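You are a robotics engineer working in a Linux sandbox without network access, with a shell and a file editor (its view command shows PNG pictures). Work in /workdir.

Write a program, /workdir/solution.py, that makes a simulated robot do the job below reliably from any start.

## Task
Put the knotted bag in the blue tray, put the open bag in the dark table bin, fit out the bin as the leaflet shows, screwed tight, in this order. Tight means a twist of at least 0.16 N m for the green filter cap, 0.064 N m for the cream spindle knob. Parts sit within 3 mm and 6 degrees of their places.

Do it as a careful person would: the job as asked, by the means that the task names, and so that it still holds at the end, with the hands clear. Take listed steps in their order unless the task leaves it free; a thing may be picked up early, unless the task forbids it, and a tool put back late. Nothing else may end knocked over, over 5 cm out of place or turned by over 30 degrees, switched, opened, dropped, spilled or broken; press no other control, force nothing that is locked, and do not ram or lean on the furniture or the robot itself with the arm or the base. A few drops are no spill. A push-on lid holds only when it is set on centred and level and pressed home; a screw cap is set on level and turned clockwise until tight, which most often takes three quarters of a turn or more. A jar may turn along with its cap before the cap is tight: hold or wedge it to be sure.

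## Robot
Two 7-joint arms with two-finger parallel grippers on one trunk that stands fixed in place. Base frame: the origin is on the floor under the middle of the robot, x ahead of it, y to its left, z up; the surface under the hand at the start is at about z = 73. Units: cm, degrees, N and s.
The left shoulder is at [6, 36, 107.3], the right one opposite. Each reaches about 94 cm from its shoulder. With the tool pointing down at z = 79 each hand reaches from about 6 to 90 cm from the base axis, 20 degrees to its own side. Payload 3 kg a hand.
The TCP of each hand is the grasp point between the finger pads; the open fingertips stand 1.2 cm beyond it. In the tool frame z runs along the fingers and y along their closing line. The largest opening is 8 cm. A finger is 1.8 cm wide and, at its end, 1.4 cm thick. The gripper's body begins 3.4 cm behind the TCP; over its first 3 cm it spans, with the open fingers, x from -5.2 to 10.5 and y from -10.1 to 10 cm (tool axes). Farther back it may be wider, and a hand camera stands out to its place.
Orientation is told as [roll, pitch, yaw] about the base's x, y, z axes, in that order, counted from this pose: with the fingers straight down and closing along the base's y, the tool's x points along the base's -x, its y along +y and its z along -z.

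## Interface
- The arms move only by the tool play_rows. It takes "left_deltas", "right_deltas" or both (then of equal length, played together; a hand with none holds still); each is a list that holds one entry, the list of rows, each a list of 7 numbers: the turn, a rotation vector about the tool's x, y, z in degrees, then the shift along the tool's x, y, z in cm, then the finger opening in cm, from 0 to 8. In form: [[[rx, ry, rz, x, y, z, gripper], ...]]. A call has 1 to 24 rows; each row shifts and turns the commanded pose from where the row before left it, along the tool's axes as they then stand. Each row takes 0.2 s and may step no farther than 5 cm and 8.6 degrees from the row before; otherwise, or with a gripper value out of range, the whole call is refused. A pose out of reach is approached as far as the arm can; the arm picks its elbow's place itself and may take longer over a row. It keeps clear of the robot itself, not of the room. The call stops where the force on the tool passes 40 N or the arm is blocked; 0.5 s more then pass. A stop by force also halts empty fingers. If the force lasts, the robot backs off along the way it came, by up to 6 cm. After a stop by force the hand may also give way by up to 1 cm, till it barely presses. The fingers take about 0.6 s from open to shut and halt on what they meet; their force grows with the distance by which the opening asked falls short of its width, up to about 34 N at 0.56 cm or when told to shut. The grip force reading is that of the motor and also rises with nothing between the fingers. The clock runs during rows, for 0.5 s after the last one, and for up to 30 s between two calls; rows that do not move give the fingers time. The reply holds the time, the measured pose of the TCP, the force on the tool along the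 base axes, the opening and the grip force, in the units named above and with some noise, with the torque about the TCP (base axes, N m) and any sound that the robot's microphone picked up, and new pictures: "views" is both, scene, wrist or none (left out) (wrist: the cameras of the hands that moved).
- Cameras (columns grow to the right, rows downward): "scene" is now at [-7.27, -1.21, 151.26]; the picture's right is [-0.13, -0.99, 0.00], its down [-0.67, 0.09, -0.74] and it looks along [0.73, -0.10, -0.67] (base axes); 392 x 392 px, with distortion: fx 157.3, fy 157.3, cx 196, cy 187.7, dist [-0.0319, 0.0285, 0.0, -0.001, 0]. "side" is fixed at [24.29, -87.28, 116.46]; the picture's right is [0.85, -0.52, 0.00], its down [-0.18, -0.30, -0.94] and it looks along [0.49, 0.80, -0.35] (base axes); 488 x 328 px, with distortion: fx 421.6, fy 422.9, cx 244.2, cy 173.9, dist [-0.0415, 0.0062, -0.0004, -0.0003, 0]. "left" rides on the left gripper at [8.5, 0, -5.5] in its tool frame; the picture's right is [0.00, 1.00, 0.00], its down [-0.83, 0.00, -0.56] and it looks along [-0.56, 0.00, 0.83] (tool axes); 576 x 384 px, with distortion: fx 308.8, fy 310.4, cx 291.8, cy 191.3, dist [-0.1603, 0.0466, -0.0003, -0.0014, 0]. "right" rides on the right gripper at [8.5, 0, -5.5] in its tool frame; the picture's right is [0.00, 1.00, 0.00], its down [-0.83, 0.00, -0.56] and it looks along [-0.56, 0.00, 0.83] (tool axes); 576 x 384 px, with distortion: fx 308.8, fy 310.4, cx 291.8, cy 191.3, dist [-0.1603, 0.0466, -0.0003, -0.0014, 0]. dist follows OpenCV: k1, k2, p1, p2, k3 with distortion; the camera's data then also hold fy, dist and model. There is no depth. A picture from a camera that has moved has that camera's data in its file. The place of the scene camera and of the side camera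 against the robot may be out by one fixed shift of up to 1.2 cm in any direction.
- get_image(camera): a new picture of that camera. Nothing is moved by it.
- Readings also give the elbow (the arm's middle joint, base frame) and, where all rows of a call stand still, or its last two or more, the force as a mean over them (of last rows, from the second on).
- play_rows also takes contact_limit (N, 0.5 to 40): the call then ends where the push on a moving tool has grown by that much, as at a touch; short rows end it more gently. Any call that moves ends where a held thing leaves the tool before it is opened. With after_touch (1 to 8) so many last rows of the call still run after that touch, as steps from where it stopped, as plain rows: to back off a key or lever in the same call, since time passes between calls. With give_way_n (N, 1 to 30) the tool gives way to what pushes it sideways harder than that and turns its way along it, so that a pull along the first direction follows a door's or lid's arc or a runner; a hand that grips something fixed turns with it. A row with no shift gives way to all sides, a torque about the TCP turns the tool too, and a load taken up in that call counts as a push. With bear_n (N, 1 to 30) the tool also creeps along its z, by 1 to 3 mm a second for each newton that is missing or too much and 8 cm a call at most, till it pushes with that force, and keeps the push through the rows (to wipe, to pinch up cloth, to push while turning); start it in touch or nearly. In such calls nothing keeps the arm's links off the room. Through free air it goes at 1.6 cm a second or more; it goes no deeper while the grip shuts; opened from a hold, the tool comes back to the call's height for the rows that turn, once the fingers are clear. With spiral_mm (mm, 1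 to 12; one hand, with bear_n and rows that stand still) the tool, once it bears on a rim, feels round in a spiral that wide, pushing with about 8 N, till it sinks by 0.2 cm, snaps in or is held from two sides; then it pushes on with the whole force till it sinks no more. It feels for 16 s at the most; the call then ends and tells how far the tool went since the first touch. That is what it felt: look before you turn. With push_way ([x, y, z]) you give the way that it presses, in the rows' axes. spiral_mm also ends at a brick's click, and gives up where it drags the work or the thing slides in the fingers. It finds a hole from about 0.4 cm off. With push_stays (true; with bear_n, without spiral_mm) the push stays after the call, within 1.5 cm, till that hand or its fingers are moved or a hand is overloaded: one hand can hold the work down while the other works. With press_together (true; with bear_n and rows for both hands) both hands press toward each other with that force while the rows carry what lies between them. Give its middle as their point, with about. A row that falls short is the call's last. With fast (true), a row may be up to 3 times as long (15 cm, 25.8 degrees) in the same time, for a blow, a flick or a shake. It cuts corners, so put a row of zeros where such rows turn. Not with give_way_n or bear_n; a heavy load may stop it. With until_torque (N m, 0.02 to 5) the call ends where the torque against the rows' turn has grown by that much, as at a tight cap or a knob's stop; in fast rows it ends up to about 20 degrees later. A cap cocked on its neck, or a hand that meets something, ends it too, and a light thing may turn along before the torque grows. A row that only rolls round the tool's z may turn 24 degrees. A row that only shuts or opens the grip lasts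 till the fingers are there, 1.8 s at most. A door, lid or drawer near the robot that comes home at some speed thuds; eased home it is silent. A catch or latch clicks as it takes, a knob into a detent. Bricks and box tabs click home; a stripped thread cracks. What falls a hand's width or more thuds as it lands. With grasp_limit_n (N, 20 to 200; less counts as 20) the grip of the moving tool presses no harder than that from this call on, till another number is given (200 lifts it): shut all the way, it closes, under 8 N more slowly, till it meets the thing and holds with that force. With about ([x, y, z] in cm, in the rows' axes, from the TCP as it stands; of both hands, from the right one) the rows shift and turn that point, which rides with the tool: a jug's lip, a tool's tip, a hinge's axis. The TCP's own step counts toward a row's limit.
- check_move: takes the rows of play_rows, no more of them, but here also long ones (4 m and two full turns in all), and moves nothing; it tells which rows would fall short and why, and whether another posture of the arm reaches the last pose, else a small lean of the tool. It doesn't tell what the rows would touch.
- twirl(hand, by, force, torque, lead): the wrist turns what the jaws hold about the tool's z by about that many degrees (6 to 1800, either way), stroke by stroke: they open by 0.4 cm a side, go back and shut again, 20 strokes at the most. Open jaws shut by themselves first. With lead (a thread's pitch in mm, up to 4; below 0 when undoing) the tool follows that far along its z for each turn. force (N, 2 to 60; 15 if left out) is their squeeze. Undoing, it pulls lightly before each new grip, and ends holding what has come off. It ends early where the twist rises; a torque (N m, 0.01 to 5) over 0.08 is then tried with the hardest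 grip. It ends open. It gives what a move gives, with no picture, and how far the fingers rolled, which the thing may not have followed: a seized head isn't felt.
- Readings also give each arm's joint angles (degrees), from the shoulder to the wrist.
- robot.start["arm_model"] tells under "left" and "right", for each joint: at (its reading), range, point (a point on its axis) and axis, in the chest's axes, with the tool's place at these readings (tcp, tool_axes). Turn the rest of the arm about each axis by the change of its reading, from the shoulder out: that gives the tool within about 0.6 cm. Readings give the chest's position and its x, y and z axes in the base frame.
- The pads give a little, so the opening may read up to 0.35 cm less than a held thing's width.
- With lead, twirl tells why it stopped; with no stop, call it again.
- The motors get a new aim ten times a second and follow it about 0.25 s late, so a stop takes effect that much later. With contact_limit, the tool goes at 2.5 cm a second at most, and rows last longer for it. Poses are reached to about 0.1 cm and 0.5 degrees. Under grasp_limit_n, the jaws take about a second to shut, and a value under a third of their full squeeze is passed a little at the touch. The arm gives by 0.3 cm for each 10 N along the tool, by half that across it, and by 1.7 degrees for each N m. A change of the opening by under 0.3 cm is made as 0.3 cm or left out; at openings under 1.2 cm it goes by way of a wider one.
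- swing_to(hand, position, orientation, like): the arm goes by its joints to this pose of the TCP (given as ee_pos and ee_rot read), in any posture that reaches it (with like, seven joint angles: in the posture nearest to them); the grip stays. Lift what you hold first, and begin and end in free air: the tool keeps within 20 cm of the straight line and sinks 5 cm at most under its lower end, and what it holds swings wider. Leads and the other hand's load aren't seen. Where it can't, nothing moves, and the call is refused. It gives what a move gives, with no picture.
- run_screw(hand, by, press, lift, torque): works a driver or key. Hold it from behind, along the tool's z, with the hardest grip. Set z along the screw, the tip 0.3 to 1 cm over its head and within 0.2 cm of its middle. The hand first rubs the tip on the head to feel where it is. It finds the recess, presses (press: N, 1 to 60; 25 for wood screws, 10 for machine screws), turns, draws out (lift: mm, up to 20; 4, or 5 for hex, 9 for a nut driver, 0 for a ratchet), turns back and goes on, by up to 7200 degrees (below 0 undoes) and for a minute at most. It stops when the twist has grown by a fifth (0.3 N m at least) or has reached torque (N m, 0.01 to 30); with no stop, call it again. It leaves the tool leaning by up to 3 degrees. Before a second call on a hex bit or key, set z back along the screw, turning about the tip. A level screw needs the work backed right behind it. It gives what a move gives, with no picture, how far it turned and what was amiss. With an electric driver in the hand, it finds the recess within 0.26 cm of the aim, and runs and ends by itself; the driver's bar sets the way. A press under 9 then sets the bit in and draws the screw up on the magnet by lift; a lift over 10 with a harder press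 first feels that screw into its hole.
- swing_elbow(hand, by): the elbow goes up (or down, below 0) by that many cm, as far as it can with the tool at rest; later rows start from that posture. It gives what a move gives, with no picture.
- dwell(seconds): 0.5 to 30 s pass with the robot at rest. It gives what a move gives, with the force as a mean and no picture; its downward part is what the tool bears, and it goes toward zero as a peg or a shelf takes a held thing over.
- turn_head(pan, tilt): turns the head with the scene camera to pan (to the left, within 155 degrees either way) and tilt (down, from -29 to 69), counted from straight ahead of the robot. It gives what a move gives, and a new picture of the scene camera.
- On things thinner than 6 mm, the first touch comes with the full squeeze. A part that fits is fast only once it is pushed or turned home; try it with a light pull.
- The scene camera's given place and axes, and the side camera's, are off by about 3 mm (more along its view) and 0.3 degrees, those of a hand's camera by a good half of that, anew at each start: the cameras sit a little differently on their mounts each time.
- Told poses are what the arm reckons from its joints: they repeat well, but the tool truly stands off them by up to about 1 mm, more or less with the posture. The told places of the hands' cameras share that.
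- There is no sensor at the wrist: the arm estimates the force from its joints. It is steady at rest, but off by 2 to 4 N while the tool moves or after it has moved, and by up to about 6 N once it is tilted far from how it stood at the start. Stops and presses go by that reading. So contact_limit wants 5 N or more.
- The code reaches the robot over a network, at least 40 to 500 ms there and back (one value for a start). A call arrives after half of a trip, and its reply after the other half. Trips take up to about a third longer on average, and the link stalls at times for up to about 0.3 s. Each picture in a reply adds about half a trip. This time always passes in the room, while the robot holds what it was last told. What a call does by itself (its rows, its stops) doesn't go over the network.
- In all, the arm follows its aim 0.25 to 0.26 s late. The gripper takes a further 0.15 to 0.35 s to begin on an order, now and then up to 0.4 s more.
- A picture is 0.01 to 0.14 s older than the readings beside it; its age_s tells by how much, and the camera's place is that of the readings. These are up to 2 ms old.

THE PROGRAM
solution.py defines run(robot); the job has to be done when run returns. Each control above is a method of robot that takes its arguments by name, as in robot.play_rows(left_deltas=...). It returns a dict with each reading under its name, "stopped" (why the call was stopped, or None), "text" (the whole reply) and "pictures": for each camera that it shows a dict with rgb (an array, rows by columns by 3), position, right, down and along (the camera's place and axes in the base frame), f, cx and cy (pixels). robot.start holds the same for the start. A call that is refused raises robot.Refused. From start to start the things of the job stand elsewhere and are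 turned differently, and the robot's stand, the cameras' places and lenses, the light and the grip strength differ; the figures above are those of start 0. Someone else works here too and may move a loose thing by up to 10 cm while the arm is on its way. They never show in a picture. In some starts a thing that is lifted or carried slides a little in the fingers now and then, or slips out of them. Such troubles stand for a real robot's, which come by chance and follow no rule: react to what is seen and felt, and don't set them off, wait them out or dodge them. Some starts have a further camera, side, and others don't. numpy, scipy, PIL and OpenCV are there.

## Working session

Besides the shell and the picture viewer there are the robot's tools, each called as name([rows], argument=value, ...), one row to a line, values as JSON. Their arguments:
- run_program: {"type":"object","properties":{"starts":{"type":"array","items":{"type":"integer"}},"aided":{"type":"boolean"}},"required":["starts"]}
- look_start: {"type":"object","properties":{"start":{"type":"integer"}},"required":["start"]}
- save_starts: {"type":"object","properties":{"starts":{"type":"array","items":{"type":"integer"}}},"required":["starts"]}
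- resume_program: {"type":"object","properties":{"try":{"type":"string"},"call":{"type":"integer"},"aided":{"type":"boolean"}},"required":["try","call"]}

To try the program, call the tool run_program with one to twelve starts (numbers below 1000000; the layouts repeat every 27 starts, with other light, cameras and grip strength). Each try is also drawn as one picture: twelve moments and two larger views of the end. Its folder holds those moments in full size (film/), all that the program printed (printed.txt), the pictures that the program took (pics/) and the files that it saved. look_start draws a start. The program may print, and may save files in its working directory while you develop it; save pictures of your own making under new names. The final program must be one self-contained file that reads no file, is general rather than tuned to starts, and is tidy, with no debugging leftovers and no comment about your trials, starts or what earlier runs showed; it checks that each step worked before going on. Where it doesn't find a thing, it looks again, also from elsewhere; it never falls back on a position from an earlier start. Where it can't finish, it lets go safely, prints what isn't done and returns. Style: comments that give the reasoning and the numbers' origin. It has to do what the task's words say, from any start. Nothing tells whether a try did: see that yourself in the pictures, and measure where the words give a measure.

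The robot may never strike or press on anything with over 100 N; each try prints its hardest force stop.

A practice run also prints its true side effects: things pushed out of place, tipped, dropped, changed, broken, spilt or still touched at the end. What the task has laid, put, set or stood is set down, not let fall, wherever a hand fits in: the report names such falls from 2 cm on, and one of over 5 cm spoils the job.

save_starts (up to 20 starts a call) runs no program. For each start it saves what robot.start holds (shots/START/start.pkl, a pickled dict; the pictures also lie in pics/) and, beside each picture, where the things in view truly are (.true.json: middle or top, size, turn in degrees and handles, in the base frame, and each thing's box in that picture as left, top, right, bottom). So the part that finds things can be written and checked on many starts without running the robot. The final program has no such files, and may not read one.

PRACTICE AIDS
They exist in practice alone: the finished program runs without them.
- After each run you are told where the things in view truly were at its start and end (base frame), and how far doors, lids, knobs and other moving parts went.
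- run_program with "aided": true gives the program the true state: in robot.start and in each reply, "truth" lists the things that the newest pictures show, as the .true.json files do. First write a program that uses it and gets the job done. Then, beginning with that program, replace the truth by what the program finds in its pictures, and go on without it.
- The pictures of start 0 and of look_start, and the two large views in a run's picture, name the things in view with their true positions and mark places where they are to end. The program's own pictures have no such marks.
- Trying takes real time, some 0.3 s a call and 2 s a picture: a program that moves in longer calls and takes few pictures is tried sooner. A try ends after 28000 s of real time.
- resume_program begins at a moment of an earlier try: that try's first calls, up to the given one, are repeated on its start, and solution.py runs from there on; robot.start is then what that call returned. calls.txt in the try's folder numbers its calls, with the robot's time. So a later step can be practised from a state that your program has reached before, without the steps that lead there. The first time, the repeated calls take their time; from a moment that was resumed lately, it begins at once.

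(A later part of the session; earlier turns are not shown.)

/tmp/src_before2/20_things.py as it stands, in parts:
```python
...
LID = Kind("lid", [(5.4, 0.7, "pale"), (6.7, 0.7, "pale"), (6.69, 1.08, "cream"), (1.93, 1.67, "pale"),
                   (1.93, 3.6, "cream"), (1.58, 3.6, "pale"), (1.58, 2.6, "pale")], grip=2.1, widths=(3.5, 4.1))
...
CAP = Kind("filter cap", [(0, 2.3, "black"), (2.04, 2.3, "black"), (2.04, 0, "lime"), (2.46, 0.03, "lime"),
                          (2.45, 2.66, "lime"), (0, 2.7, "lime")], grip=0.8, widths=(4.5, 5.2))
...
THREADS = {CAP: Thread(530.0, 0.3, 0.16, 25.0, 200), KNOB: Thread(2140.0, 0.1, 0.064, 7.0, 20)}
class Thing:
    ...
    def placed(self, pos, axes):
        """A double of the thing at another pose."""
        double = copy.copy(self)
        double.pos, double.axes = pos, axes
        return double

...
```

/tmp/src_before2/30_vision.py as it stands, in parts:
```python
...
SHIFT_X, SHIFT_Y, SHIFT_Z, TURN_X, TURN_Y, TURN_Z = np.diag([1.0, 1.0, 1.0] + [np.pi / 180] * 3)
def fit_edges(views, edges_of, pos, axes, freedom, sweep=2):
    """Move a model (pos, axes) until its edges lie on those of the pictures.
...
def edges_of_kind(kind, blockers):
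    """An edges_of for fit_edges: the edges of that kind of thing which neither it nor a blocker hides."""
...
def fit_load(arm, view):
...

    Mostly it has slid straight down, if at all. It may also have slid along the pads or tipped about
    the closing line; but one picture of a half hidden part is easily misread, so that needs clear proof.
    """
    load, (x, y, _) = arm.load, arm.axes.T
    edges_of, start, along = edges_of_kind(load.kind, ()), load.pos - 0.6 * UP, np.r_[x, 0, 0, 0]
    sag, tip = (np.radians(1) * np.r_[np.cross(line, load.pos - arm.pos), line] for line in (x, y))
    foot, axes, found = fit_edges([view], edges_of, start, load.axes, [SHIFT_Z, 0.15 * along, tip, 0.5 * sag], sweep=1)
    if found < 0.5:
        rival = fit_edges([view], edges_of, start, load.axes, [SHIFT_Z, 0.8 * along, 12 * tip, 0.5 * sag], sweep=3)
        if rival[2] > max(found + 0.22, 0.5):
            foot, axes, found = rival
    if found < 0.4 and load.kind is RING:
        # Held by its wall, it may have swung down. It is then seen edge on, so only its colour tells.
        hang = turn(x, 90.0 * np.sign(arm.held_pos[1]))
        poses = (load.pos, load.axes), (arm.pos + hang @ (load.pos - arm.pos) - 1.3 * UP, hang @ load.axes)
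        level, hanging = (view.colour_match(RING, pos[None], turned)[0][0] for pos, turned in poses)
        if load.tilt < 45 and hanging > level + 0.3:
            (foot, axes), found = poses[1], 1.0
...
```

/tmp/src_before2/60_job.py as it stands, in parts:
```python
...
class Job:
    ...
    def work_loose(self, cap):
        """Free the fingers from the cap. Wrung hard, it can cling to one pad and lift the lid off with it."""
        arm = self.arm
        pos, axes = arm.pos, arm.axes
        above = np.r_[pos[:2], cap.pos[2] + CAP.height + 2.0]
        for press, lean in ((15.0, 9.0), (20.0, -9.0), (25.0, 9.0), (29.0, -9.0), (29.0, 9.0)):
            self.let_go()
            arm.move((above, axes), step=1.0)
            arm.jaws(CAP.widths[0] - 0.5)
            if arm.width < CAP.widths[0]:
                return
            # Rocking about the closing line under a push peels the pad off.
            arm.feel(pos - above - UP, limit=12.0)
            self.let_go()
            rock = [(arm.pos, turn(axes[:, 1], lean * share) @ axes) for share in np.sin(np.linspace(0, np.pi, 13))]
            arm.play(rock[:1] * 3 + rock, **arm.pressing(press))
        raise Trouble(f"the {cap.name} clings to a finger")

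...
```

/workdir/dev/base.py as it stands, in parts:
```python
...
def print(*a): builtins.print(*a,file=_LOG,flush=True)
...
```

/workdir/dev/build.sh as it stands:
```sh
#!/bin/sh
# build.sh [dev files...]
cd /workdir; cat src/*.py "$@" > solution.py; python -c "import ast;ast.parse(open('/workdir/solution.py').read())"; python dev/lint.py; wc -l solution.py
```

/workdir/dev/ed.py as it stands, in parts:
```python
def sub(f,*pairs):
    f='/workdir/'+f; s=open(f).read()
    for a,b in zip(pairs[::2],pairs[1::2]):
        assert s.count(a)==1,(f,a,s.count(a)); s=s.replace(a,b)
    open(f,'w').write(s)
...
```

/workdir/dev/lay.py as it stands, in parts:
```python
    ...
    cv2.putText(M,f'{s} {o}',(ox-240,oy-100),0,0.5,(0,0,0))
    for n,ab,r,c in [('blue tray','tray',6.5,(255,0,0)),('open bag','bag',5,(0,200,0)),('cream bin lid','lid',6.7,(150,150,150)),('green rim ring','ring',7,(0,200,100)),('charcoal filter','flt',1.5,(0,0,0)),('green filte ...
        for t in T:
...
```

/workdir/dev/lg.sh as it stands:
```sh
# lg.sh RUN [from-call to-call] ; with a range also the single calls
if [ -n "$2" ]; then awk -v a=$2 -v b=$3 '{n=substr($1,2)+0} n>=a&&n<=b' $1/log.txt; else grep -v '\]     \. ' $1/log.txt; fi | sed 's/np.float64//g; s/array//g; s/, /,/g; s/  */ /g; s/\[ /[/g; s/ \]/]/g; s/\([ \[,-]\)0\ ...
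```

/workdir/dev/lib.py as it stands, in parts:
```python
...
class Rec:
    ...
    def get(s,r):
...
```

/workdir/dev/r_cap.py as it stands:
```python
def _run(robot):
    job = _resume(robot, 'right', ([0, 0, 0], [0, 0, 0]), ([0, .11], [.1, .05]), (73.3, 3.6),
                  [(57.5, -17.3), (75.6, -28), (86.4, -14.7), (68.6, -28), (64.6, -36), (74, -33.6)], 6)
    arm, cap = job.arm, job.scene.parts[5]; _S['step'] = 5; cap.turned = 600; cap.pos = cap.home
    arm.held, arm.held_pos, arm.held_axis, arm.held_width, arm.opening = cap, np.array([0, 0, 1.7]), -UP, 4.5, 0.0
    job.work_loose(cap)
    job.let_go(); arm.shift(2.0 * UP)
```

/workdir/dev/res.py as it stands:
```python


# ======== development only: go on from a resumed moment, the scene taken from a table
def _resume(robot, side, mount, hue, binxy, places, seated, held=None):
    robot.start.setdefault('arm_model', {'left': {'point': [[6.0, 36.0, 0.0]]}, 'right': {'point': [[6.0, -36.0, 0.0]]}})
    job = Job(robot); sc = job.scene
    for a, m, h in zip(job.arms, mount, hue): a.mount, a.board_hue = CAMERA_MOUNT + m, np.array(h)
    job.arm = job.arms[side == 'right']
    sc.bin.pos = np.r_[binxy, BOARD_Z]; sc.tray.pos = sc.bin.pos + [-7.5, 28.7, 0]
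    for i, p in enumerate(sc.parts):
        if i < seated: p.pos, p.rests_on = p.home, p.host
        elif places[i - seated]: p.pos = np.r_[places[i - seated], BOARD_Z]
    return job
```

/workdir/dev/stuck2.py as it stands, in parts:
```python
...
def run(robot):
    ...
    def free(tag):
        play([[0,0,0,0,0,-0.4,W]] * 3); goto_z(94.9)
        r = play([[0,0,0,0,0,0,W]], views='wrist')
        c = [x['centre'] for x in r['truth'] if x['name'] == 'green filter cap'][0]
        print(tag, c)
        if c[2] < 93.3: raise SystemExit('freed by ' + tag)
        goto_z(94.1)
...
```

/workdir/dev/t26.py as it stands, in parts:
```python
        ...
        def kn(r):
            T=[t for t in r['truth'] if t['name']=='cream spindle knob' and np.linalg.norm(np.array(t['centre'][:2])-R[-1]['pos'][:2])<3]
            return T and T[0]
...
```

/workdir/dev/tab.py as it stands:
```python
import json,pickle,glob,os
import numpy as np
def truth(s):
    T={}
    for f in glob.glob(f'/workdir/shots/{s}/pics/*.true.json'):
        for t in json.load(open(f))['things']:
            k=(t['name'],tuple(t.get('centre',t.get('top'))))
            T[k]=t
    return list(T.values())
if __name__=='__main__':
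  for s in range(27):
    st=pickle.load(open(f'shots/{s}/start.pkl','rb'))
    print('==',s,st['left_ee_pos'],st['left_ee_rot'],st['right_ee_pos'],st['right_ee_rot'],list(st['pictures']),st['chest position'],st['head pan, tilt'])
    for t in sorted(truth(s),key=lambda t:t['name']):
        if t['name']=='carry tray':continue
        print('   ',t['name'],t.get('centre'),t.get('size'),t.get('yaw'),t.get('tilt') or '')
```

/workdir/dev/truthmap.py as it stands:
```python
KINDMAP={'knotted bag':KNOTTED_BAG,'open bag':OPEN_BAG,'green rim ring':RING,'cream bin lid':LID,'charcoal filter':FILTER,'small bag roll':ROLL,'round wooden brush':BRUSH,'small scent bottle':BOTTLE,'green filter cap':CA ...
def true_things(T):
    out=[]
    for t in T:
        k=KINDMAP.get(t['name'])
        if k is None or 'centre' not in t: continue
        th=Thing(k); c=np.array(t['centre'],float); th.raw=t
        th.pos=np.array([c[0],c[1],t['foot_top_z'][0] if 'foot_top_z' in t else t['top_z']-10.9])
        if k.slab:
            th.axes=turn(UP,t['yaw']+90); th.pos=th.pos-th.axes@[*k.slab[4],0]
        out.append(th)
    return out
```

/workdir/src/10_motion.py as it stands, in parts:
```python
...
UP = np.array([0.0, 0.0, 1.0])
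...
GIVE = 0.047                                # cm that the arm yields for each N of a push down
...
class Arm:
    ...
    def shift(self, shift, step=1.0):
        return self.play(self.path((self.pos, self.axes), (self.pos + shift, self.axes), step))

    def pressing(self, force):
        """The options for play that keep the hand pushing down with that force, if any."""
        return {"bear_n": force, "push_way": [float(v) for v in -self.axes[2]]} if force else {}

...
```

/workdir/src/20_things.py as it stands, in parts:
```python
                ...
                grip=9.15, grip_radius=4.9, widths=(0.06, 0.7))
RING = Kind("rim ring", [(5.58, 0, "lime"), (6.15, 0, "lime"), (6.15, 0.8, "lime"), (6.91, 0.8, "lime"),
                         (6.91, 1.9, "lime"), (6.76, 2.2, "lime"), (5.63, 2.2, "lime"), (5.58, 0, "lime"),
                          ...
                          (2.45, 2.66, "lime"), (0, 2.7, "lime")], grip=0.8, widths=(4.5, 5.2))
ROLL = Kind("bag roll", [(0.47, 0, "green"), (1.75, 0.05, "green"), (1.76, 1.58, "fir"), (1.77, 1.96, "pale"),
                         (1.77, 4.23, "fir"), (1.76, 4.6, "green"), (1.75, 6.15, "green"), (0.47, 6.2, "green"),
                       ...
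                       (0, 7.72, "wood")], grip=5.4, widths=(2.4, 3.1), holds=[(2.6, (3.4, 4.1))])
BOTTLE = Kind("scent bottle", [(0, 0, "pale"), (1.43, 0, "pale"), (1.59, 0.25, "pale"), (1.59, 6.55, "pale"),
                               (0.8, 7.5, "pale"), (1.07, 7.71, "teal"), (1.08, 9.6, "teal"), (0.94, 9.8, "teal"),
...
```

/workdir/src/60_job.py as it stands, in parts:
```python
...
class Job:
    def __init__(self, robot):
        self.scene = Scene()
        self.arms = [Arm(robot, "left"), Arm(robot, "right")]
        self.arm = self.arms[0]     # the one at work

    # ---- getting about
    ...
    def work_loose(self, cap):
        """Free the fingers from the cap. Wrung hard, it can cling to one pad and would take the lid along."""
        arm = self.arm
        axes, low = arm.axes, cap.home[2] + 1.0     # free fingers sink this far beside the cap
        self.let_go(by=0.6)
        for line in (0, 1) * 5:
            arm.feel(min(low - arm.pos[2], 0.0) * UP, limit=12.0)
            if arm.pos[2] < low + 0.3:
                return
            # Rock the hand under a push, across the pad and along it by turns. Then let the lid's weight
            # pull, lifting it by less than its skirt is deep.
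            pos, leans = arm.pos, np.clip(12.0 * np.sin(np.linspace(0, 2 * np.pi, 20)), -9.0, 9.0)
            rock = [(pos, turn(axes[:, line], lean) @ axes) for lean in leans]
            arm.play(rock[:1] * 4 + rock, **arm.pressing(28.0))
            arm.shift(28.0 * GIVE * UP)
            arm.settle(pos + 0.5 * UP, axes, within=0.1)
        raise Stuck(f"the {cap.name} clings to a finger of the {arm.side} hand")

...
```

```bash
cd /workdir; W=125 sh dev/lg.sh runs/043_start178 1 80 | grep "contact\|bear\|TROUB\|Trace"; cd dev; cat > t43.py <<'E'
# fit_load: first fit against rival wherever a held part had truly slid
from lib import *
NAMES={'rim ring':'green rim ring','lid':'cream bin lid','filter':'charcoal filter','bag roll':'small bag roll','brush':'round wooden brush','scent bottle':'small scent bottle','filter cap':'green filter cap','spindle knob':'cream spindle knob'}
for run in sorted(glob.glob('../runs/0[23]*/views.pkl')):
    name=run.split('/')[-2]
    if name[:3] not in ('024','025','039'): continue
    try: R=Rec(name)
    except Exception: continue
    seen=set()
    for r in R.rec:
        if not r['held'] or r['held'][0] not in NAMES or r['step'] in seen: continue
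        r,a,sc,part,v=R.get(r); v.in_hand=[]
        load=a.load
        T=[np.array(t['centre']) for t in r['truth'] if t['name']==NAMES[part.name]]
        if not T: continue
        t=min(T,key=lambda c:np.linalg.norm(c-load.middle))
        if part.kind is LID or np.linalg.norm(t-load.middle)<.4: continue
        seen.add(r['step'])
        x,y,_=a.axes.T
        e,start,along=edges_of_kind(load.kind,()),load.pos-.6*UP,np.r_[x,0,0,0]
        sag,tip=(np.radians(1)*np.r_[np.cross(l,load.pos-a.pos),l] for l in (x,y))
        A=fit_edges([v],e,start,load.axes,[SHIFT_Z,.15*along,tip,.5*sag],sweep=1)
        B=fit_edges([v],e,start,load.axes,[SHIFT_Z,.8*along,12*tip,.5*sag],sweep=3)
        C=fit_edges([v],e,start,load.axes,[SHIFT_Z,.8*along,3*tip,.5*sag],sweep=2)
        print(name[-3:],r['n'],part.name,'true',(t-load.middle)@a.axes,*[f"| {f[2]:.2f} {(load.placed(*f[:2]).middle-t)@a.axes}" for f in (A,B,C)])
E
python t43.py
```

```text
[2 296s] . r 4 [73.22 3.61 93.7] [-.5 .6 117.6] F [-3.6 -.5 2.2] T [.27,-.06,-.08] w 5.4 contact=12.0 TOUCH
[3 301s] . r 24 [73.68 3.85 94.] [.3 .1 117.5] F [-4.1 -.6 3.3] T [.22,.01,-.12] w 5.38 bear_n=28.0 right hand out of reach,a
[7 306s] . r 6 [73.26 3.7 93.9] [-1.3 .5 117.9] F [-2. -.3 2.4] T [.05,-.3,.03] w 5.4 contact=12.0 TOUCH
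[8 309s] . r 24 [73.33 3.64 91.95] [-.7 8. 118.] F [-.6 -.5 2.3] T [.05,-.06,.03] w 5.42 bear_n=28.0 stopped in row 13 (right
[11 313s] . r 7 [73.32 3.68 92.8] [-1.2 .6 118.] F [-1.3 .3 .9] T [.08,-.06,.22] w 5.45 contact=12.0
220 630 scent bottle true [ 0.69 -0.08  1.27] | 0.55 [-0.56  0.06  0.56] | 0.75 [-0.07  0.02  0.12] | 0.57 [-0.32  0.05  0.12]
263 117 filter cap true [-0.14  0.02  1.44] | 0.64 [-0.01 -0.03  0.07] | 0.79 [ 0.01 -0.03  0.03] | 0.76 [ 0.   -0.03  0.04]
```

```bash
cd /workdir; grep "bear_n" runs/043_start178/log.txt | cut -c130-420; python - <<'E'
exec(open('/workdir/dev/ed.py').read())
sub('src/60_job.py','''            pos, leans = arm.pos, np.clip(12.0 * np.sin(np.linspace(0, 2 * np.pi, 20)), -9.0, 9.0)
''','''            pos, leans = arm.pos, 8.0 * np.sin(np.linspace(0, 2 * np.pi, 44))
''','''**arm.pressing(28.0))
            arm.shift(28.0 * GIVE * UP)''','''**arm.pressing(press))
            arm.shift(press * GIVE * UP)''','''        arm = self.arm
        axes, low = arm.axes''','''        arm, press = self.arm, THREADS[CAP].press
        axes, low = arm.axes''')
sub('src/30_vision.py','''    if found < 0.5:
        rival''','''    slid = np.linalg.norm(foot - load.pos) > 0.5
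    if slid or found < 0.5:
        rival''','max(found + 0.22, 0.5)','max(found + (0.1 if slid else 0.22), 0.5)')
E
sh dev/build.sh dev/hook.py dev/res.py dev/r_cap.py
```

```text
d out of reach, approached as far as the arm can: row 17 (row 17: the arm is stretched; short by 0.0 cm and 2.0 degrees) stopped in row 17 (right hand): the force on the tool passed its limit at 52 N (the readings are from after the stop); the commanded pose is now the measured one
n row 13 (right hand): the force on the tool passed its limit at 57 N (the readings are from after the stop); the commanded pose is now the measured one
1848 solution.py
```

resume_program(try="025_start178", call=144, aided=true)

```text
start 178: the program ran to its end; ended at 329 s after 18 calls; force stops 0; side effects: none; picture: runs/044_start178/film.png
truly, at the start (base frame, cm): knotted bag middle [73.1, 3.5, 83.8], turned -90.0 degrees; carry tray top [65.6, 32.2, 74.3], turned -90.0 degrees; open bag middle [65.6, 18.0, 78.6]; green rim ring middle [84.2, 38.1, 75.0], turned -99.0 degrees; cream bin lid middle [85.1, 16.3, 75.7], turned -90.0 degrees; charcoal filter middle [57.2, -9.6, 75.0], turned 128.0 degrees; small bag roll middle [57.5, -17.3, 77.0], turned 74.0 degrees; small bag roll middle [75.6, -28.0, 77.0], turned -90.0 degrees; round wooden brush middle [64.6, -36.0, 77.7], turned -90.0 degrees; small scent bottle middle [74.0, -33.6, 78.8], turned -32.0 degrees; green filter cap middle [80.3, -39.8, 75.2], turned -6.0 degrees; cream spindle knob middle [86.4, -14.7, 74.8], turned -121.0 degrees; cream spindle knob middle [68.6, -28.0, 74.8], turned -90.0 degrees; blue tray middle [65.6, 32.2, 75.6], turned -90.0 degrees; dark table bin middle [73.1, -2.0, 81.2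], turned -90.0 degrees; beige work board middle [74.1, -1.5, 73.4], turned -90.0 degrees
truly, at the end (base frame, cm): knotted bag middle [65.6, 32.3, 82.6], turned -90.0 degrees; carry tray top [65.7, 32.2, 74.3], turned -90.0 degrees; green rim ring middle [73.5, 3.6, 88.8], turned -113.0 degrees; cream bin lid middle [73.5, 3.5, 91.0], turned -135.0 degrees; small bag roll middle [57.5, -17.3, 77.0], turned 74.0 degrees; small bag roll middle [75.6, -28.0, 77.0], turned -90.0 degrees; round wooden brush middle [64.6, -36.0, 77.7], turned -90.0 degrees; small scent bottle middle [74.0, -33.6, 78.8], turned -32.0 degrees; green filter cap middle [73.5, 3.5, 93.1], turned 114.0 degrees; cream spindle knob middle [86.4, -14.7, 74.8], turned -121.0 degrees; dark table bin middle [73.3, -1.9, 81.2], turned -90.0 degrees; beige work board middle [74.1, -1.5, 73.4], turned -90.0 degrees; blue tray middle [65.7, 32.2, 75.6], turned -90.0 degrees; leaflet middle [110.5, -6.2, 86.3], turned -100.0 degrees
```

```bash
cd /workdir; W=125 sh dev/lg.sh runs/044_start178 1 80 | grep "contact\|bear\|TROUB\|Trace"
```

```text
[2 296s] . r 4 [73.22 3.61 93.7] [-.5 .6 117.6] F [-3.6 -.5 2.2] T [.27,-.06,-.08] w 5.4 contact=12.0 TOUCH
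[3 302s] . r 24 [73.46 3.71 93.41] [-5.5 .3 117.7] F [-11. -5. 26.3] T [.42,-.64,.0] w 5.28 bear_n=25.0
[4 305s] . r 24 [73.96 3.83 93.95] [3.7 .5 117.5] F [-8.7 -7.4 28.6] T [.65,-1.22,-.1] w 5.21 bear_n=25.0 right hand out of r
[10 311s] . r 6 [73.28 3.67 93.61] [-1.2 .7 117.8] F [-2.4 -.9 1.3] T [.22,-.01,.02] w 5.45 contact=12.0 TOUCH
[11 317s] . r 24 [73.27 3.6 91.8] [-.1 3.2 118.1] F [-1.9 2.2 24.1] T [-.07,.47,-.06] w 5.47 bear_n=25.0
[12 322s] . r 24 [73.36 3.55 91.84] [-.2 .6 117.9] F [-3.9 .2 24.9] T [-.44,.35,-.03] w 5.52 bear_n=25.0
[16 327s] . r 5 [73.29 3.66 92.84] [-1. .3 118.1] F [-.7 -.3 .9] T [.01,-.25,.14] w 5.47 contact=12.0
```

```bash
cd /workdir; sh dev/build.sh dev/hook.py; df -h /workdir | tail -1
```

```text
1828 solution.py
/dev/vda        252G  3.7G   78G   5% /
```

run_program(starts=[324,325,326,329,330,332,333,335,336,338,339,342])

```text
start 324: the program ran to its end; ended at 1128 s after 589 calls; force stops 0; side effects: none; picture: runs/045_start324/film.png
truly, at the start (base frame, cm): knotted bag middle [73.1, -6.5, 83.8], turned -90.0 degrees; carry tray top [65.6, 22.2, 74.3], turned -90.0 degrees; open bag middle [65.6, 8.0, 78.6]; green rim ring middle [81.9, 28.6, 75.0], turned -84.0 degrees; cream bin lid middle [85.1, 6.3, 75.7], turned -90.0 degrees; charcoal filter middle [60.9, -24.8, 75.0], turned 73.0 degrees; small bag roll middle [75.6, -30.0, 77.0], turned -90.0 degrees; small bag roll middle [75.6, -38.0, 77.0], turned -90.0 degrees; round wooden brush middle [62.9, -50.0, 77.7], turned 50.0 degrees; small scent bottle middle [74.6, -46.0, 78.8], turned -90.0 degrees; green filter cap middle [62.6, -38.0, 75.2], turned -90.0 degrees; cream spindle knob middle [85.0, -24.3, 74.8], turned 111.0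 degrees; cream spindle knob middle [81.7, -49.4, 74.8], turned -124.0 degrees; blue tray middle [65.6, 22.2, 75.6], turned -90.0 degrees; dark table bin middle [73.1, -12.0, 81.2], turned -90.0 degrees; beige work board middle [74.1, -11.5, 73.4], turned -90.0 degrees
truly, at the end (base frame, cm): knotted bag middle [65.9, 22.2, 82.6], turned -96.0 degrees; carry tray top [65.7, 22.2, 74.3], turned -90.0 degrees; open bag middle [74.3, -6.5, 80.2]; green rim ring middle [73.4, -6.6, 88.8], turned -96.0 degrees; cream bin lid middle [73.5, -6.6, 91.0], turned -154.0 degrees; charcoal filter middle [73.4, -6.6, 92.9], turned 24.0 degrees; small bag roll middle [70.0, -16.6, 78.6], turned -112.0 degrees; small bag roll middle [76.5, -16.8, 78.6], turned -92.0 degrees; round wooden brush middle [69.8, -21.9, 79.3], turned 50.0 degrees; small scent bottle middle [76.4, -22.1, 80.4], turned -90.0 degrees; green filter cap middle [73.5, -6.6, 93.1], turned 56.0 degrees; cream spindle knob middle [69.9, -16.6, 82.8], turned 150.0 degrees; cream spindle knob middle [76.5, -16.8, 82.8], turned -75.0 degrees; blue tray middle [65.7, 22.2, 75.6], turned -90.0 degrees
All parts are in place.

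start 325: the program ran to its end; ended at 1306 s after 664 calls; force stops 0; side effects: none; picture: runs/045_start325/film.png
truly, at the start (base frame, cm): knotted bag middle [73.1, 8.5, 83.8], turned -90.0 degrees; carry tray top [65.6, 37.2, 74.3], turned -90.0 degrees; open bag middle [65.6, 23.0, 78.6]; green rim ring middle [82.0, 41.8, 75.0], turned -17.0 degrees; cream bin lid middle [85.1, 21.3, 75.7], turned -90.0 degrees; charcoal filter middle [61.2, -13.5, 75.0], turned -41.0 degrees; small bag roll middle [58.0, -3.7, 77.0], turned -98.0 degrees; small bag roll middle [73.6, -25.2, 77.0], turned -95.0 degrees; round wooden brush middle [79.8, -34.0, 77.7], turned -101.0 degrees; small scent bottle middle [74.6, -31.0, 78.8], turned -90.0 degrees; green filter cap middle [62.6, -23.0, 75.2], turned -90.0 degrees; cream spindle knob middle [73.4, -13.9, 74.8], turned -55.0 degrees; cream spindle knob middle [68.6, -23.0, 74.8], turned -90.0 degrees; blue tray middle [65.6, 37.2, 75.6], turned -90.0 degrees; dark table bin middle [73.1, 3.0, 81.2], turned -90.0 degrees; beige work board middle [74.1, 3.5, 73.4], turned -90.0 degrees
truly, at the end (base frame, cm): knotted bag middle [65.6, 37.1, 82.6], turned -90.0 degrees; carry tray top [65.7, 37.3, 74.3], turned -90.0 degrees; open bag middle [72.9, 7.4, 80.2]; green rim ring middle [73.3, 8.1, 88.8], turned -76.0 degrees; cream bin lid middle [73.2, 8.1, 91.0], turned 82.0 degrees; charcoal filter middle [73.2, 8.1, 92.9], turned -90.0 degrees; small bag roll middle [76.2, -2.2, 78.6], turned -101.0 degrees; small bag roll middle [69.7, -1.9, 78.6], turned 12.0 degrees; round wooden brush middle [69.3, -7.3, 79.3], turned -120.0 degrees; small scent bottle middle [76.0, -7.5, 80.4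], turned -90.0 degrees; green filter cap middle [73.2, 8.1, 93.1], turned 168.0 degrees; cream spindle knob middle [69.7, -1.9, 82.8], turned -37.0 degrees; cream spindle knob middle [76.3, -2.2, 82.8], turned 138.0 degrees; blue tray middle [65.7, 37.3, 75.6], turned -90.0 degrees
All parts are in place.

start 326: the program ran to its end; ended at 1493 s after 672 calls; force stops 0; side effects: none; picture: runs/045_start326/film.png
truly, at the start (base frame, cm): knotted bag middle [73.1, 8.5, 83.8], turned -90.0 degrees; carry tray top [65.6, 37.2, 74.3], turned -90.0 degrees; open bag middle [65.6, 23.0, 78.6]; green rim ring middle [83.6, 36.7, 75.0], turned -90.0 degrees; cream bin lid middle [85.1, 21.3, 75.7], turned -90.0 degrees; charcoal filter middle [57.9, -15.1, 75.0], turned -17.0 degrees; small bag roll middle [86.9, -10.4, 77.0], turned 79.0 degrees; small bag roll middle [75.6, -23.0, 77.0], turned -90.0 degrees; round wooden brush middle [66.7, -34.7, 77.7], turned -90.0 degrees; small scent bottle middle [74.6, -31.0, 78.8], turned -90.0 degrees; green filter cap middle [82.8, -35.0, 75.2], turned -97.0 degrees; cream spindle knob middle [58.4, -3.7, 74.8], turned 150.0 degrees; cream spindle knob middle [68.6, -23.0, 74.8], turned -90.0 degrees; blue tray middle [65.6, 37.2, 75.6], turned -90.0 degrees
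truly, at the end (base frame, cm): knotted bag middle [65.7, 37.3, 82.6], turned -90.0 degrees; carry tray top [65.7, 37.2, 74.3], turned -90.0 degrees; open bag middle [72.4, 7.5, 80.2]; dark table bin top [73.4, 8.1, 75.5], turned -92.0 degrees; green rim ring middle [73.2, 8.1, 88.8], turned -93.0 degrees; cream bin lid middle [73.2, 8.0, 91.0], turned -115.0 degrees; charcoal filter middle [73.3, 8.0, 93.0], turned 52.0 degrees; small bag roll middle [76.2, -2.3, 78.6], turned 116.0 degrees; small bag roll middle [69.8, -2.0, 78.6], turned 33.0 degrees; round wooden brush middle [69.5, -7.2, 79.3], turned -90.0 degrees; small scent bottle middle [76.1, -7.6, 80.4], turned -90.0 degrees; green filter cap middle [73.2, 8.0, 93.1], turned 58.0 degrees; cream spindle knob middle [76.3, -2.2, 82.8], turned -57.0 degrees; cream spindle knob middle [69.7, -2.0, 82.8], turned 134.0 degrees; blue tray middle [65.7, 37.2, 75.6], turned -90.0 degrees
Trouble with the lid: the lid is no longer where it was.
All parts are in place.

start 329: the program ran to its end; ended at 1488 s after 895 calls; force stops 0; side effects: none; picture: runs/045_start329/film.png
truly, at the start (base frame, cm): knotted bag middle [78.1, 8.5, 83.8], turned -90.0 degrees; carry tray top [70.6, 37.2, 74.3], turned -90.0 degrees; open bag middle [70.6, 23.0, 78.6]; green rim ring middle [89.5, 40.6, 75.0], turned -149.0 degrees; cream bin lid middle [90.1, 21.3, 75.7], turned -90.0 degrees; charcoal filter middle [63.7, -3.7, 75.0], turned -22.0 degrees; small bag roll middle [80.6, -15.0, 77.0], turned -90.0 degrees; small bag roll middle [80.6, -23.0, 77.0], turned -90.0 degrees; round wooden brush middle [74.2, -34.4, 77.7], turned -71.0 degrees; small scent bottle middle [79.2, -28.4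, 78.8], turned -108.0 degrees; green filter cap middle [67.6, -23.0, 75.2], turned -90.0 degrees; cream spindle knob middle [70.1, -14.6, 74.8], turned -11.0 degrees; cream spindle knob middle [73.6, -23.0, 74.8], turned -90.0 degrees; blue tray middle [70.6, 37.2, 75.6], turned -90.0 degrees; dark table bin middle [78.1, 3.0, 81.2], turned -90.0 degrees; beige work board middle [79.1, 3.5, 73.4], turned -90.0 degrees
truly, at the end (base frame, cm): knotted bag middle [70.8, 37.1, 82.6], turned -90.0 degrees; carry tray top [70.7, 37.2, 74.3], turned -90.0 degrees; open bag middle [79.0, 7.4, 80.3]; dark table bin top [78.4, 8.2, 75.5], turned -92.0 degrees; green rim ring middle [78.4, 8.2, 88.8], turned -154.0 degrees; cream bin lid middle [78.4, 8.3, 91.0], turned -177.0 degrees; charcoal filter middle [78.3, 8.4, 92.9], turned -24.0 degrees; small bag roll middle [81.3, -2.1, 78.6], turned -91.0 degrees; small bag roll middle [74.7, -1.9, 78.6], turned 38.0 degrees; round wooden brush middle [74.5, -7.2, 79.3], turned -71.0 degrees; small scent bottle middle [81.1, -7.6, 80.4], turned -111.0 degrees; green filter cap middle [78.4, 8.3, 93.1], turned -117.0 degrees; cream spindle knob middle [74.7, -1.9, 82.8], turned -3.0 degrees; cream spindle knob middle [81.3, -2.2, 82.8], turned -2.0 degrees; blue tray middle [70.7, 37.2, 75.6], turned -90.0 degrees
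Trouble with the scent bottle: the scent bottle left the fingers.
All parts are in place.

start 330: the program ran to its end; ended at 1445 s after 633 calls; force stops 0; side effects: none; picture: runs/045_start330/film.png
truly, at the start (base frame, cm): knotted bag middle [73.1, 3.5, 83.8], turned -90.0 degrees; carry tray top [65.6, 32.2, 74.3], turned -90.0 degrees; open bag middle [65.6, 18.0, 78.6]; green rim ring middle [83.6, 31.7, 75.0], turned -90.0 degrees; cream bin lid middle [85.1, 16.3, 75.7], turned -90.0 degrees; charcoal filter middle [73.9, -18.0, 75.0], turned -98.0 degrees; small bag roll middle [57.2, -17.8, 77.0], turned 140.0 degrees; small bag roll middle [75.6, -28.0, 77.0], turned -90.0 degrees; round wooden brush middle [63.3, -40.6, 77.7], turned 171.0 degrees; small scent bottle middle [71.0, -32.6, 78.8], turned -1.0 degrees; green filter cap middle [62.6, -28.0, 75.2], turned -90.0 degrees; cream spindle knob middle [68.6, -20.0, 74.8], turned -90.0 degrees; cream spindle knob middle [76.3, -40.5, 74.8], turned 57.0 degrees; blue tray middle [65.6, 32.2, 75.6], turned -90.0 degrees; dark table bin middle [73.1, -2.0, 81.2], turned -90.0 degrees; beige work board middle [74.1, -1.5, 73.4], turned -90.0 degrees
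truly, at the end (base frame, cm): knotted bag middle [65.7, 32.1, 82.6], turned -90.0 degrees; carry tray top [65.7, 32.2, 74.3], turned -90.0 degrees; open bag middle [73.3, 2.0, 80.2]; dark table bin top [73.8, 2.9, 75.5], turned -91.0 degrees; green rim ring middle [73.7, 3.0, 88.8], turned 126.0 degrees; cream bin lid middle [73.7, 2.9, 91.0], turned 53.0 degrees; charcoal filter middle [73.7, 2.9, 93.0], turned 130.0 degrees; small bag roll middle [76.8, -7.4, 78.6], turned 139.0 degrees; small bag roll middle [70.4, -7.2, 78.6], turned -82.0 degrees; round wooden brush middle [70.2, -12.5, 79.3], turned 170.0 degrees; small scent bottle middle [76.8, -12.7, 80.4], turned -1.0 degrees; green filter cap middle [73.7, 2.9, 93.1], turned -119.0 degrees; cream spindle knob middle [76.9, -7.3, 82.8], turned -89.0 degrees; cream spindle knob middle [70.3, -7.2, 82.8], turned 56.0 degrees; blue tray middle [65.7, 32.2, 75.6], turned -90.0 degrees
All parts are in place.

start 332: the program ran to its end; ended at 1272 s after 664 calls; force stops 0; side effects: none; picture: runs/045_start332/film.png
truly, at the start (base frame, cm): knotted bag middle [73.1, 3.5, 83.8], turned -90.0 degrees; carry tray top [65.6, 32.2, 74.3], turned -90.0 degrees; open bag middle [65.6, 18.0, 78.6]; green rim ring middle [84.4, 34.9, 75.0], turned -152.0 degrees; cream bin lid middle [85.1, 16.3, 75.7], turned -90.0 degrees; charcoal filter middle [84.4, -14.1, 75.0], turned -80.0 degrees; small bag roll middle [58.8, -12.3, 77.0], turned -93.0 degrees; small bag roll middle [75.6, -28.0, 77.0], turned -90.0 degrees; round wooden brush middle [62.5, -21.8, 77.7], turned 14.0 degrees; small scent bottle middle [74.6, -36.0, 78.8], turned -90.0 degrees; green filter cap middle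 [62.6, -28.0, 75.2], turned -90.0 degrees; cream spindle knob middle [61.1, -40.4, 74.8], turned -166.0 degrees; cream spindle knob middle [67.1, -41.1, 74.8], turned -30.0 degrees; blue tray middle [65.6, 32.2, 75.6], turned -90.0 degrees; dark table bin middle [73.1, -2.0, 81.2], turned -90.0 degrees; beige work board middle [74.1, -1.5, 73.4], turned -90.0 degrees
truly, at the end (base frame, cm): knotted bag middle [65.7, 32.4, 82.6], turned -90.0 degrees; carry tray top [65.7, 32.3, 74.3], turned -90.0 degrees; open bag middle [73.1, 2.1, 80.2]; dark table bin top [73.7, 3.0, 75.5], turned -91.0 degrees; green rim ring middle [73.7, 3.0, 88.8], turned -162.0 degrees; cream bin lid middle [73.7, 3.1, 91.0], turned -144.0 degrees; small bag roll middle [70.3, -7.2, 78.6], turned -71.0 degrees; small bag roll middle [76.9, -7.2, 78.6], turned -95.0 degrees; round wooden brush middle [70.3, -12.5, 79.3], turned 14.0 degrees; small scent bottle middle [76.8, -12.6, 80.4], turned -86.0 degrees; green filter cap middle [73.7, 3.1, 93.1], turned 25.0 degrees; cream spindle knob middle [70.3, -7.2, 82.8], turned -167.0 degrees; cream spindle knob middle [76.9, -7.3, 82.8], turned 11.0 degrees; blue tray middle [65.7, 32.3, 75.6], turned -90.0 degrees
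Trouble with the bag roll: the bag roll left the fingers.
Trouble with the scent bottle: the scent bottle left the fingers.
Trouble with the scent bottle: the scent bottle left the fingers.
All parts are in place.

start 333: the program ran to its end; ended at 1243 s after 703 calls; force stops 0; side effects: none; picture: runs/045_start333/film.png
truly, at the start (base frame, cm): knotted bag middle [78.1, -1.5, 83.8], turned -90.0 degrees; carry tray top [70.6, 27.2, 74.3], turned -90.0 degrees; open bag middle [70.6, 13.0, 78.6]; green rim ring middle [87.3, 35.7, 74.8], turned 100.0 degrees; cream bin lid middle [90.1, 11.3, 75.7], turned -90.0 degrees; charcoal filter middle [66.8, -19.0, 75.0], turned -13.0 degrees; small bag roll middle [80.6, -25.0, 77.0], turned -90.0 degrees; small bag roll middle [80.6, -33.0, 77.0], turned -90.0 degrees; round wooden brush middle [69.0, -45.2, 77.7], turned -53.0 degrees; small scent bottle middle [79.4, -37.9, 78.8], turned -92.0 degrees; green filter cap middle [67.6, -33.0, 75.2], turned -90.0 degrees; cream spindle knob middle [68.5, -24.3, 74.8], turned -60.0 degrees; cream spindle knob middle [73.6, -33.0, 74.8], turned -90.0 degrees; blue tray middle [70.6, 27.2, 75.6], turned -90.0 degrees
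truly, at the end (base frame, cm): knotted bag middle [70.6, 27.1, 82.6], turned -110.0 degrees; carry tray top [70.7, 27.2, 74.3], turned -90.0 degrees; open bag middle [79.4, -2.1, 80.2]; green rim ring middle [78.4, -2.0, 88.8], turned 75.0 degrees; cream bin lid middle [78.4, -2.0, 91.0], turned -130.0 degrees; charcoal filter middle [78.5, -1.9, 93.0], turned 63.0 degrees; small bag roll middle [74.7, -12.1, 78.6], turned -67.0 degrees; small bag roll middle [81.2, -12.3, 78.6], turned 63.0 degrees; round wooden brush middle [74.5, -17.3, 79.3], turned -53.0 degrees; small scent bottle middle [81.1, -17.7, 80.4], turned -92.0 degrees; green filter cap middle [78.4, -2.0, 93.1], turned 5.0 degrees; cream spindle knob middle [74.7, -12.1, 82.8], turned -46.0 degrees; cream spindle knob middle [81.3, -12.4, 82.8], turned 105.0 degrees; blue tray middle [70.7, 27.2, 75.6], turned -90.0 degrees
All parts are in place.

start 335: the program ran to its end; ended at 1223 s after 694 calls; force stops 0; side effects: none; picture: runs/045_start335/film.png
truly, at the start (base frame, cm): knotted bag middle [78.1, -1.5, 83.8], turned -90.0 degrees; carry tray top [70.6, 27.2, 74.3], turned -90.0 degrees; open bag middle [70.6, 13.0, 78.6]; green rim ring middle [88.6, 26.7, 75.0], turned -90.0 degrees; cream bin lid middle [90.1, 11.3, 75.7], turned -90.0 degrees; charcoal filter middle [66.9, -18.4, 75.0], turned 59.0 degrees; small bag roll middle [67.5, -24.8, 77.0], turned -76.0 degrees; small bag roll middle [80.6, -33.0, 77.0], turned -90.0 degrees; round wooden brush middle [86.6, -44.9, 77.7], turned 92.0 degrees; small scent bottle middle [79.6, -41.0, 78.8], turned -90.0 degrees; green filter cap middle [67.6, -33.0, 75.2], turned -90.0 degrees; cream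 spindle knob middle [64.0, -9.3, 74.8], turned 27.0 degrees; cream spindle knob middle [70.9, -46.5, 74.8], turned -122.0 degrees; blue tray middle [70.6, 27.2, 75.6], turned -90.0 degrees; dark table bin middle [78.1, -7.0, 81.2], turned -90.0 degrees; beige work board middle [79.1, -6.5, 73.4], turned -90.0 degrees
truly, at the end (base frame, cm): knotted bag middle [70.6, 27.0, 82.6], turned -110.0 degrees; carry tray top [70.7, 27.2, 74.3], turned -90.0 degrees; open bag middle [79.4, -2.2, 80.2]; green rim ring middle [78.4, -2.2, 88.8], turned -101.0 degrees; cream bin lid middle [78.3, -2.3, 91.0], turned -125.0 degrees; charcoal filter middle [78.2, -2.3, 92.9], turned 115.0 degrees; small bag roll middle [74.8, -12.3, 78.6], turned -78.0 degrees; small bag roll middle [81.3, -12.6, 78.6], turned 42.0 degrees; round wooden brush middle [74.5, -17.4, 79.3], turned 167.0 degrees; small scent bottle middle [81.1, -17.9, 80.4], turned -90.0 degrees; green filter cap middle [78.3, -2.3, 93.1], turned 12.0 degrees; cream spindle knob middle [74.8, -12.3, 82.8], turned 172.0 degrees; cream spindle knob middle [81.4, -12.5, 82.8], turned -124.0 degrees; blue tray middle [70.7, 27.2, 75.6], turned -90.0 degrees
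All parts are in place.

start 336: the program ran to its end; ended at 1344 s after 633 calls; force stops 0; side effects: none; picture: runs/045_start336/film.png
truly, at the start (base frame, cm): knotted bag middle [73.1, 3.5, 83.8], turned -90.0 degrees; carry tray top [65.6, 32.2, 74.3], turned -90.0 degrees; open bag middle [65.6, 18.0, 78.6]; green rim ring middle [83.6, 31.7, 75.0], turned -90.0 degrees; cream bin lid middle [85.1, 16.3, 75.7], turned -90.0 degrees; charcoal filter middle [69.2, -20.6, 75.0], turned -94.0 degrees; small bag roll middle [57.5, -15.0, 77.0], turned 130.0 degrees; small bag roll middle [75.6, -28.0, 77.0], turned -90.0 degrees; round wooden brush middle [64.6, -36.0, 77.7], turned -90.0 degrees; small scent bottle middle [74.6, -36.0, 78.8], turned -90.0 degrees; green filter cap middle [62.6, -28.0, 75.2], turned -90.0 degrees; cream spindle knob middle [55.8, -37.5, 74.8], turned -67.0 degrees; cream spindle knob middle [68.6, -28.0, 74.8], turned -90.0 degrees; blue tray middle [65.6, 32.2, 75.6], turned -90.0 degrees; dark table bin middle [73.1, -2.0, 81.2], turned -90.0 degrees; beige work board middle [74.1, -1.5, 73.4], turned -90.0 degrees
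truly, at the end (base frame, cm): knotted bag middle [65.8, 32.2, 82.6], turned -90.0 degrees; carry tray top [65.7, 32.2, 74.3], turned -90.0 degrees; open bag middle [72.5, 2.4, 80.2]; dark table bin top [73.5, 3.1, 75.5], turned -92.0 degrees; green rim ring middle [73.4, 3.2, 88.8], turned -97.0 degrees; cream bin lid middle [73.4, 3.2, 91.0], turned -151.0 degrees; charcoal filter middle [73.3, 3.3, 92.9], turned -147.0 degrees; small bag roll middle [76.4, -7.3, 78.6], turned 128.0 degrees; small bag roll middle [69.8, -7.0, 78.6], turned -129.0 degrees; round wooden brush middle [69.8, -12.3, 79.3], turned -75.0 degrees; small scent bottle middle [76.4, -12.6, 80.4], turned -90.0 degrees; green filter cap middle [73.4, 3.2, 93.1], turned 15.0 degrees; cream spindle knob middle [69.9, -7.0, 82.8], turned -33.0 degrees; cream spindle knob middle [76.5, -7.2, 82.8], turned 148.0 degrees; blue tray middle [65.7, 32.2, 75.6], turned -90.0 degrees
All parts are in place.

start 338: the program ran to its end; ended at 1376 s after 631 calls; force stops 0; side effects: none; picture: runs/045_start338/film.png
truly, at the start (base frame, cm): knotted bag middle [73.1, 3.5, 83.8], turned -90.0 degrees; carry tray top [65.6, 32.2, 74.3], turned -90.0 degrees; open bag middle [65.6, 18.0, 78.6]; green rim ring middle [86.0, 35.4, 75.0], turned 21.0 degrees; cream bin lid middle [85.1, 16.3, 75.7], turned -90.0 degrees; charcoal filter middle [60.9, -19.0, 75.0], turned -116.0 degrees; small bag roll middle [75.6, -20.0, 77.0], turned -90.0 degrees; small bag roll middle [73.2, -30.9, 77.0], turned 173.0 degrees; round wooden brush middle [64.6, -36.0, 77.7], turned -90.0 degrees; small scent bottle middle [71.2, -36.4, 78.8], turned 111.0 degrees; green filter cap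 middle [62.6, -28.0, 75.2], turned -90.0 degrees; cream spindle knob middle [69.1, -18.2, 74.8], turned 141.0 degrees; cream spindle knob middle [82.8, -41.0, 74.8], turned 47.0 degrees; blue tray middle [65.6, 32.2, 75.6], turned -90.0 degrees; dark table bin middle [73.1, -2.0, 81.2], turned -90.0 degrees; beige work board middle [74.1, -1.5, 73.4], turned -90.0 degrees
truly, at the end (base frame, cm): knotted bag middle [65.7, 32.1, 82.6], turned -90.0 degrees; carry tray top [65.7, 32.2, 74.3], turned -90.0 degrees; open bag middle [72.9, 2.6, 80.2]; dark table bin top [73.4, 3.3, 75.5], turned -91.0 degrees; green rim ring middle [73.4, 3.4, 88.8], turned 8.0 degrees; cream bin lid middle [73.4, 3.5, 91.0], turned -135.0 degrees; charcoal filter middle [73.4, 3.5, 93.1], turned 148.0 degrees; small bag roll middle [69.9, -6.8, 78.6], turned -91.0 degrees; small bag roll middle [76.4, -6.9, 78.6], turned 81.0 degrees; round wooden brush middle [69.8, -12.0, 79.3], turned -145.0 degrees; small scent bottle middle [76.4, -12.3, 80.4], turned 112.0 degrees; green filter cap middle [73.4, 3.5, 93.1], turned -62.0 degrees; cream spindle knob middle [76.5, -6.9, 82.8], turned 175.0 degrees; cream spindle knob middle [69.9, -6.8, 82.8], turned 78.0 degrees; blue tray middle [65.7, 32.2, 75.6], turned -90.0 degrees
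All parts are in place.

start 339: the program ran to its end; ended at 1134 s after 617 calls; force stops 0; side effects: none; picture: runs/045_start339/film.png
truly, at the start (base frame, cm): knotted bag middle [73.1, 3.5, 83.8], turned -90.0 degrees; carry tray top [65.6, 32.2, 74.3], turned -90.0 degrees; open bag middle [65.6, 18.0, 78.6]; green rim ring middle [85.3, 34.1, 75.0], turned -62.0 degrees; cream bin lid middle [85.1, 16.3, 75.7], turned -90.0 degrees; charcoal filter middle [58.2, -7.0, 75.0], turned -171.0 degrees; small bag roll middle [62.4, -19.5, 77.0], turned -19.0 degrees; small bag roll middle [75.6, -28.0, 77.0], turned -90.0 degrees; round wooden brush middle [72.8, -21.9, 77.7], turned 180.0 degrees; small scent bottle middle [74.6, -36.0, 78.8], turned -90.0 degrees; green filter cap middle [62.6, -28.0, 75.2], turned -90.0 degrees; cream spindle knob middle [87.3, -13.9, 74.8], turned -164.0 degrees; cream spindle knob middle [68.6, -28.0, 74.8], turned -90.0 degrees; blue tray middle [65.6, 32.2, 75.6], turned -90.0 degrees; dark table bin middle [73.1, -2.0, 81.2], turned -90.0 degrees; beige work board middle [74.1, -1.5, 73.4], turned -90.0 degrees
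truly, at the end (base frame, cm): knotted bag middle [65.6, 32.2, 82.6], turned -91.0 degrees; carry tray top [65.7, 32.3, 74.3], turned -90.0 degrees; open bag middle [72.6, 2.7, 80.2]; dark table bin top [73.5, 3.4, 75.5], turned -92.0 degrees; green rim ring middle [73.5, 3.6, 88.8], turned -69.0 degrees; cream bin lid middle [73.5, 3.6, 91.0], turned -129.0 degrees; charcoal filter middle [73.6, 3.6, 93.0], turned -88.0 degrees; small bag roll middle [76.4, -7.0, 78.6], turned -46.0 degrees; small bag roll middle [69.9, -6.6, 78.6], turned -128.0 degrees; round wooden brush middle [69.7, -11.9, 79.3], turned 180.0 degrees; small scent bottle middle [76.3, -12.2, 80.4], turned -90.0 degrees; green filter cap middle [73.5, 3.6, 93.1], turned -131.0 degrees; cream spindle knob middle [69.8, -6.6, 82.8], turned -99.0 degrees; cream spindle knob middle [76.4, -6.9, 82.8], turned -73.0 degrees; blue tray middle [65.7, 32.3, 75.6], turned -90.0 degrees
All parts are in place.

start 342: the program ran to its end; ended at 1373 s after 625 calls; force stops 0; side effects: none; picture: runs/045_start342/film.png
truly, at the start (base frame, cm): knotted bag middle [73.1, 3.5, 83.8], turned -90.0 degrees; carry tray top [65.6, 32.2, 74.3], turned -90.0 degrees; open bag middle [65.6, 18.0, 78.6]; green rim ring middle [84.3, 36.9, 75.0], turned -66.0 degrees; cream bin lid middle [85.1, 16.3, 75.7], turned -90.0 degrees; charcoal filter middle [57.8, -9.2, 75.0], turned -90.0 degrees; small bag roll middle [57.9, -20.6, 77.0], turned -142.0 degrees; small bag roll middle [74.4, -28.3, 77.0], turned 11.0 degrees; round wooden brush middle [68.7, -40.0, 77.7], turned 99.0 degrees; small scent bottle middle [74.6, -36.0, 78.8], turned -90.0 degrees; green filter cap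 middle [62.6, -28.0, 75.2], turned -90.0 degrees; cream spindle knob middle [68.6, -20.0, 74.8], turned -90.0 degrees; cream spindle knob middle [63.1, -22.6, 74.8], turned -91.0 degrees; blue tray middle [65.6, 32.2, 75.6], turned -90.0 degrees; dark table bin middle [73.1, -2.0, 81.2], turned -90.0 degrees; beige work board middle [74.1, -1.5, 73.4], turned -90.0 degrees
truly, at the end (base frame, cm): knotted bag middle [65.6, 32.1, 82.6], turned -91.0 degrees; carry tray top [65.7, 32.2, 74.3], turned -90.0 degrees; open bag middle [72.4, 3.0, 80.2]; dark table bin top [73.5, 3.5, 75.5], turned -92.0 degrees; green rim ring middle [73.4, 3.5, 88.8], turned -88.0 degrees; cream bin lid middle [73.3, 3.5, 91.0], turned -141.0 degrees; charcoal filter middle [73.2, 3.5, 92.9], turned -164.0 degrees; small bag roll middle [76.4, -6.8, 78.6], turned -143.0 degrees; small bag roll middle [69.7, -6.6, 78.6], turned -39.0 degrees; round wooden brush middle [69.6, -11.8, 79.3], turned 100.0 degrees; small scent bottle middle [76.1, -12.1, 80.4], turned -90.0 degrees; green filter cap middle [73.3, 3.5, 93.1], turned 31.0 degrees; cream spindle knob middle [69.8, -6.6, 82.8], turned -91.0 degrees; cream spindle knob middle [76.4, -6.8, 82.8], turned 157.0 degrees; blue tray middle [65.7, 32.2, 75.6], turned -90.0 degrees
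All parts are in place.
```

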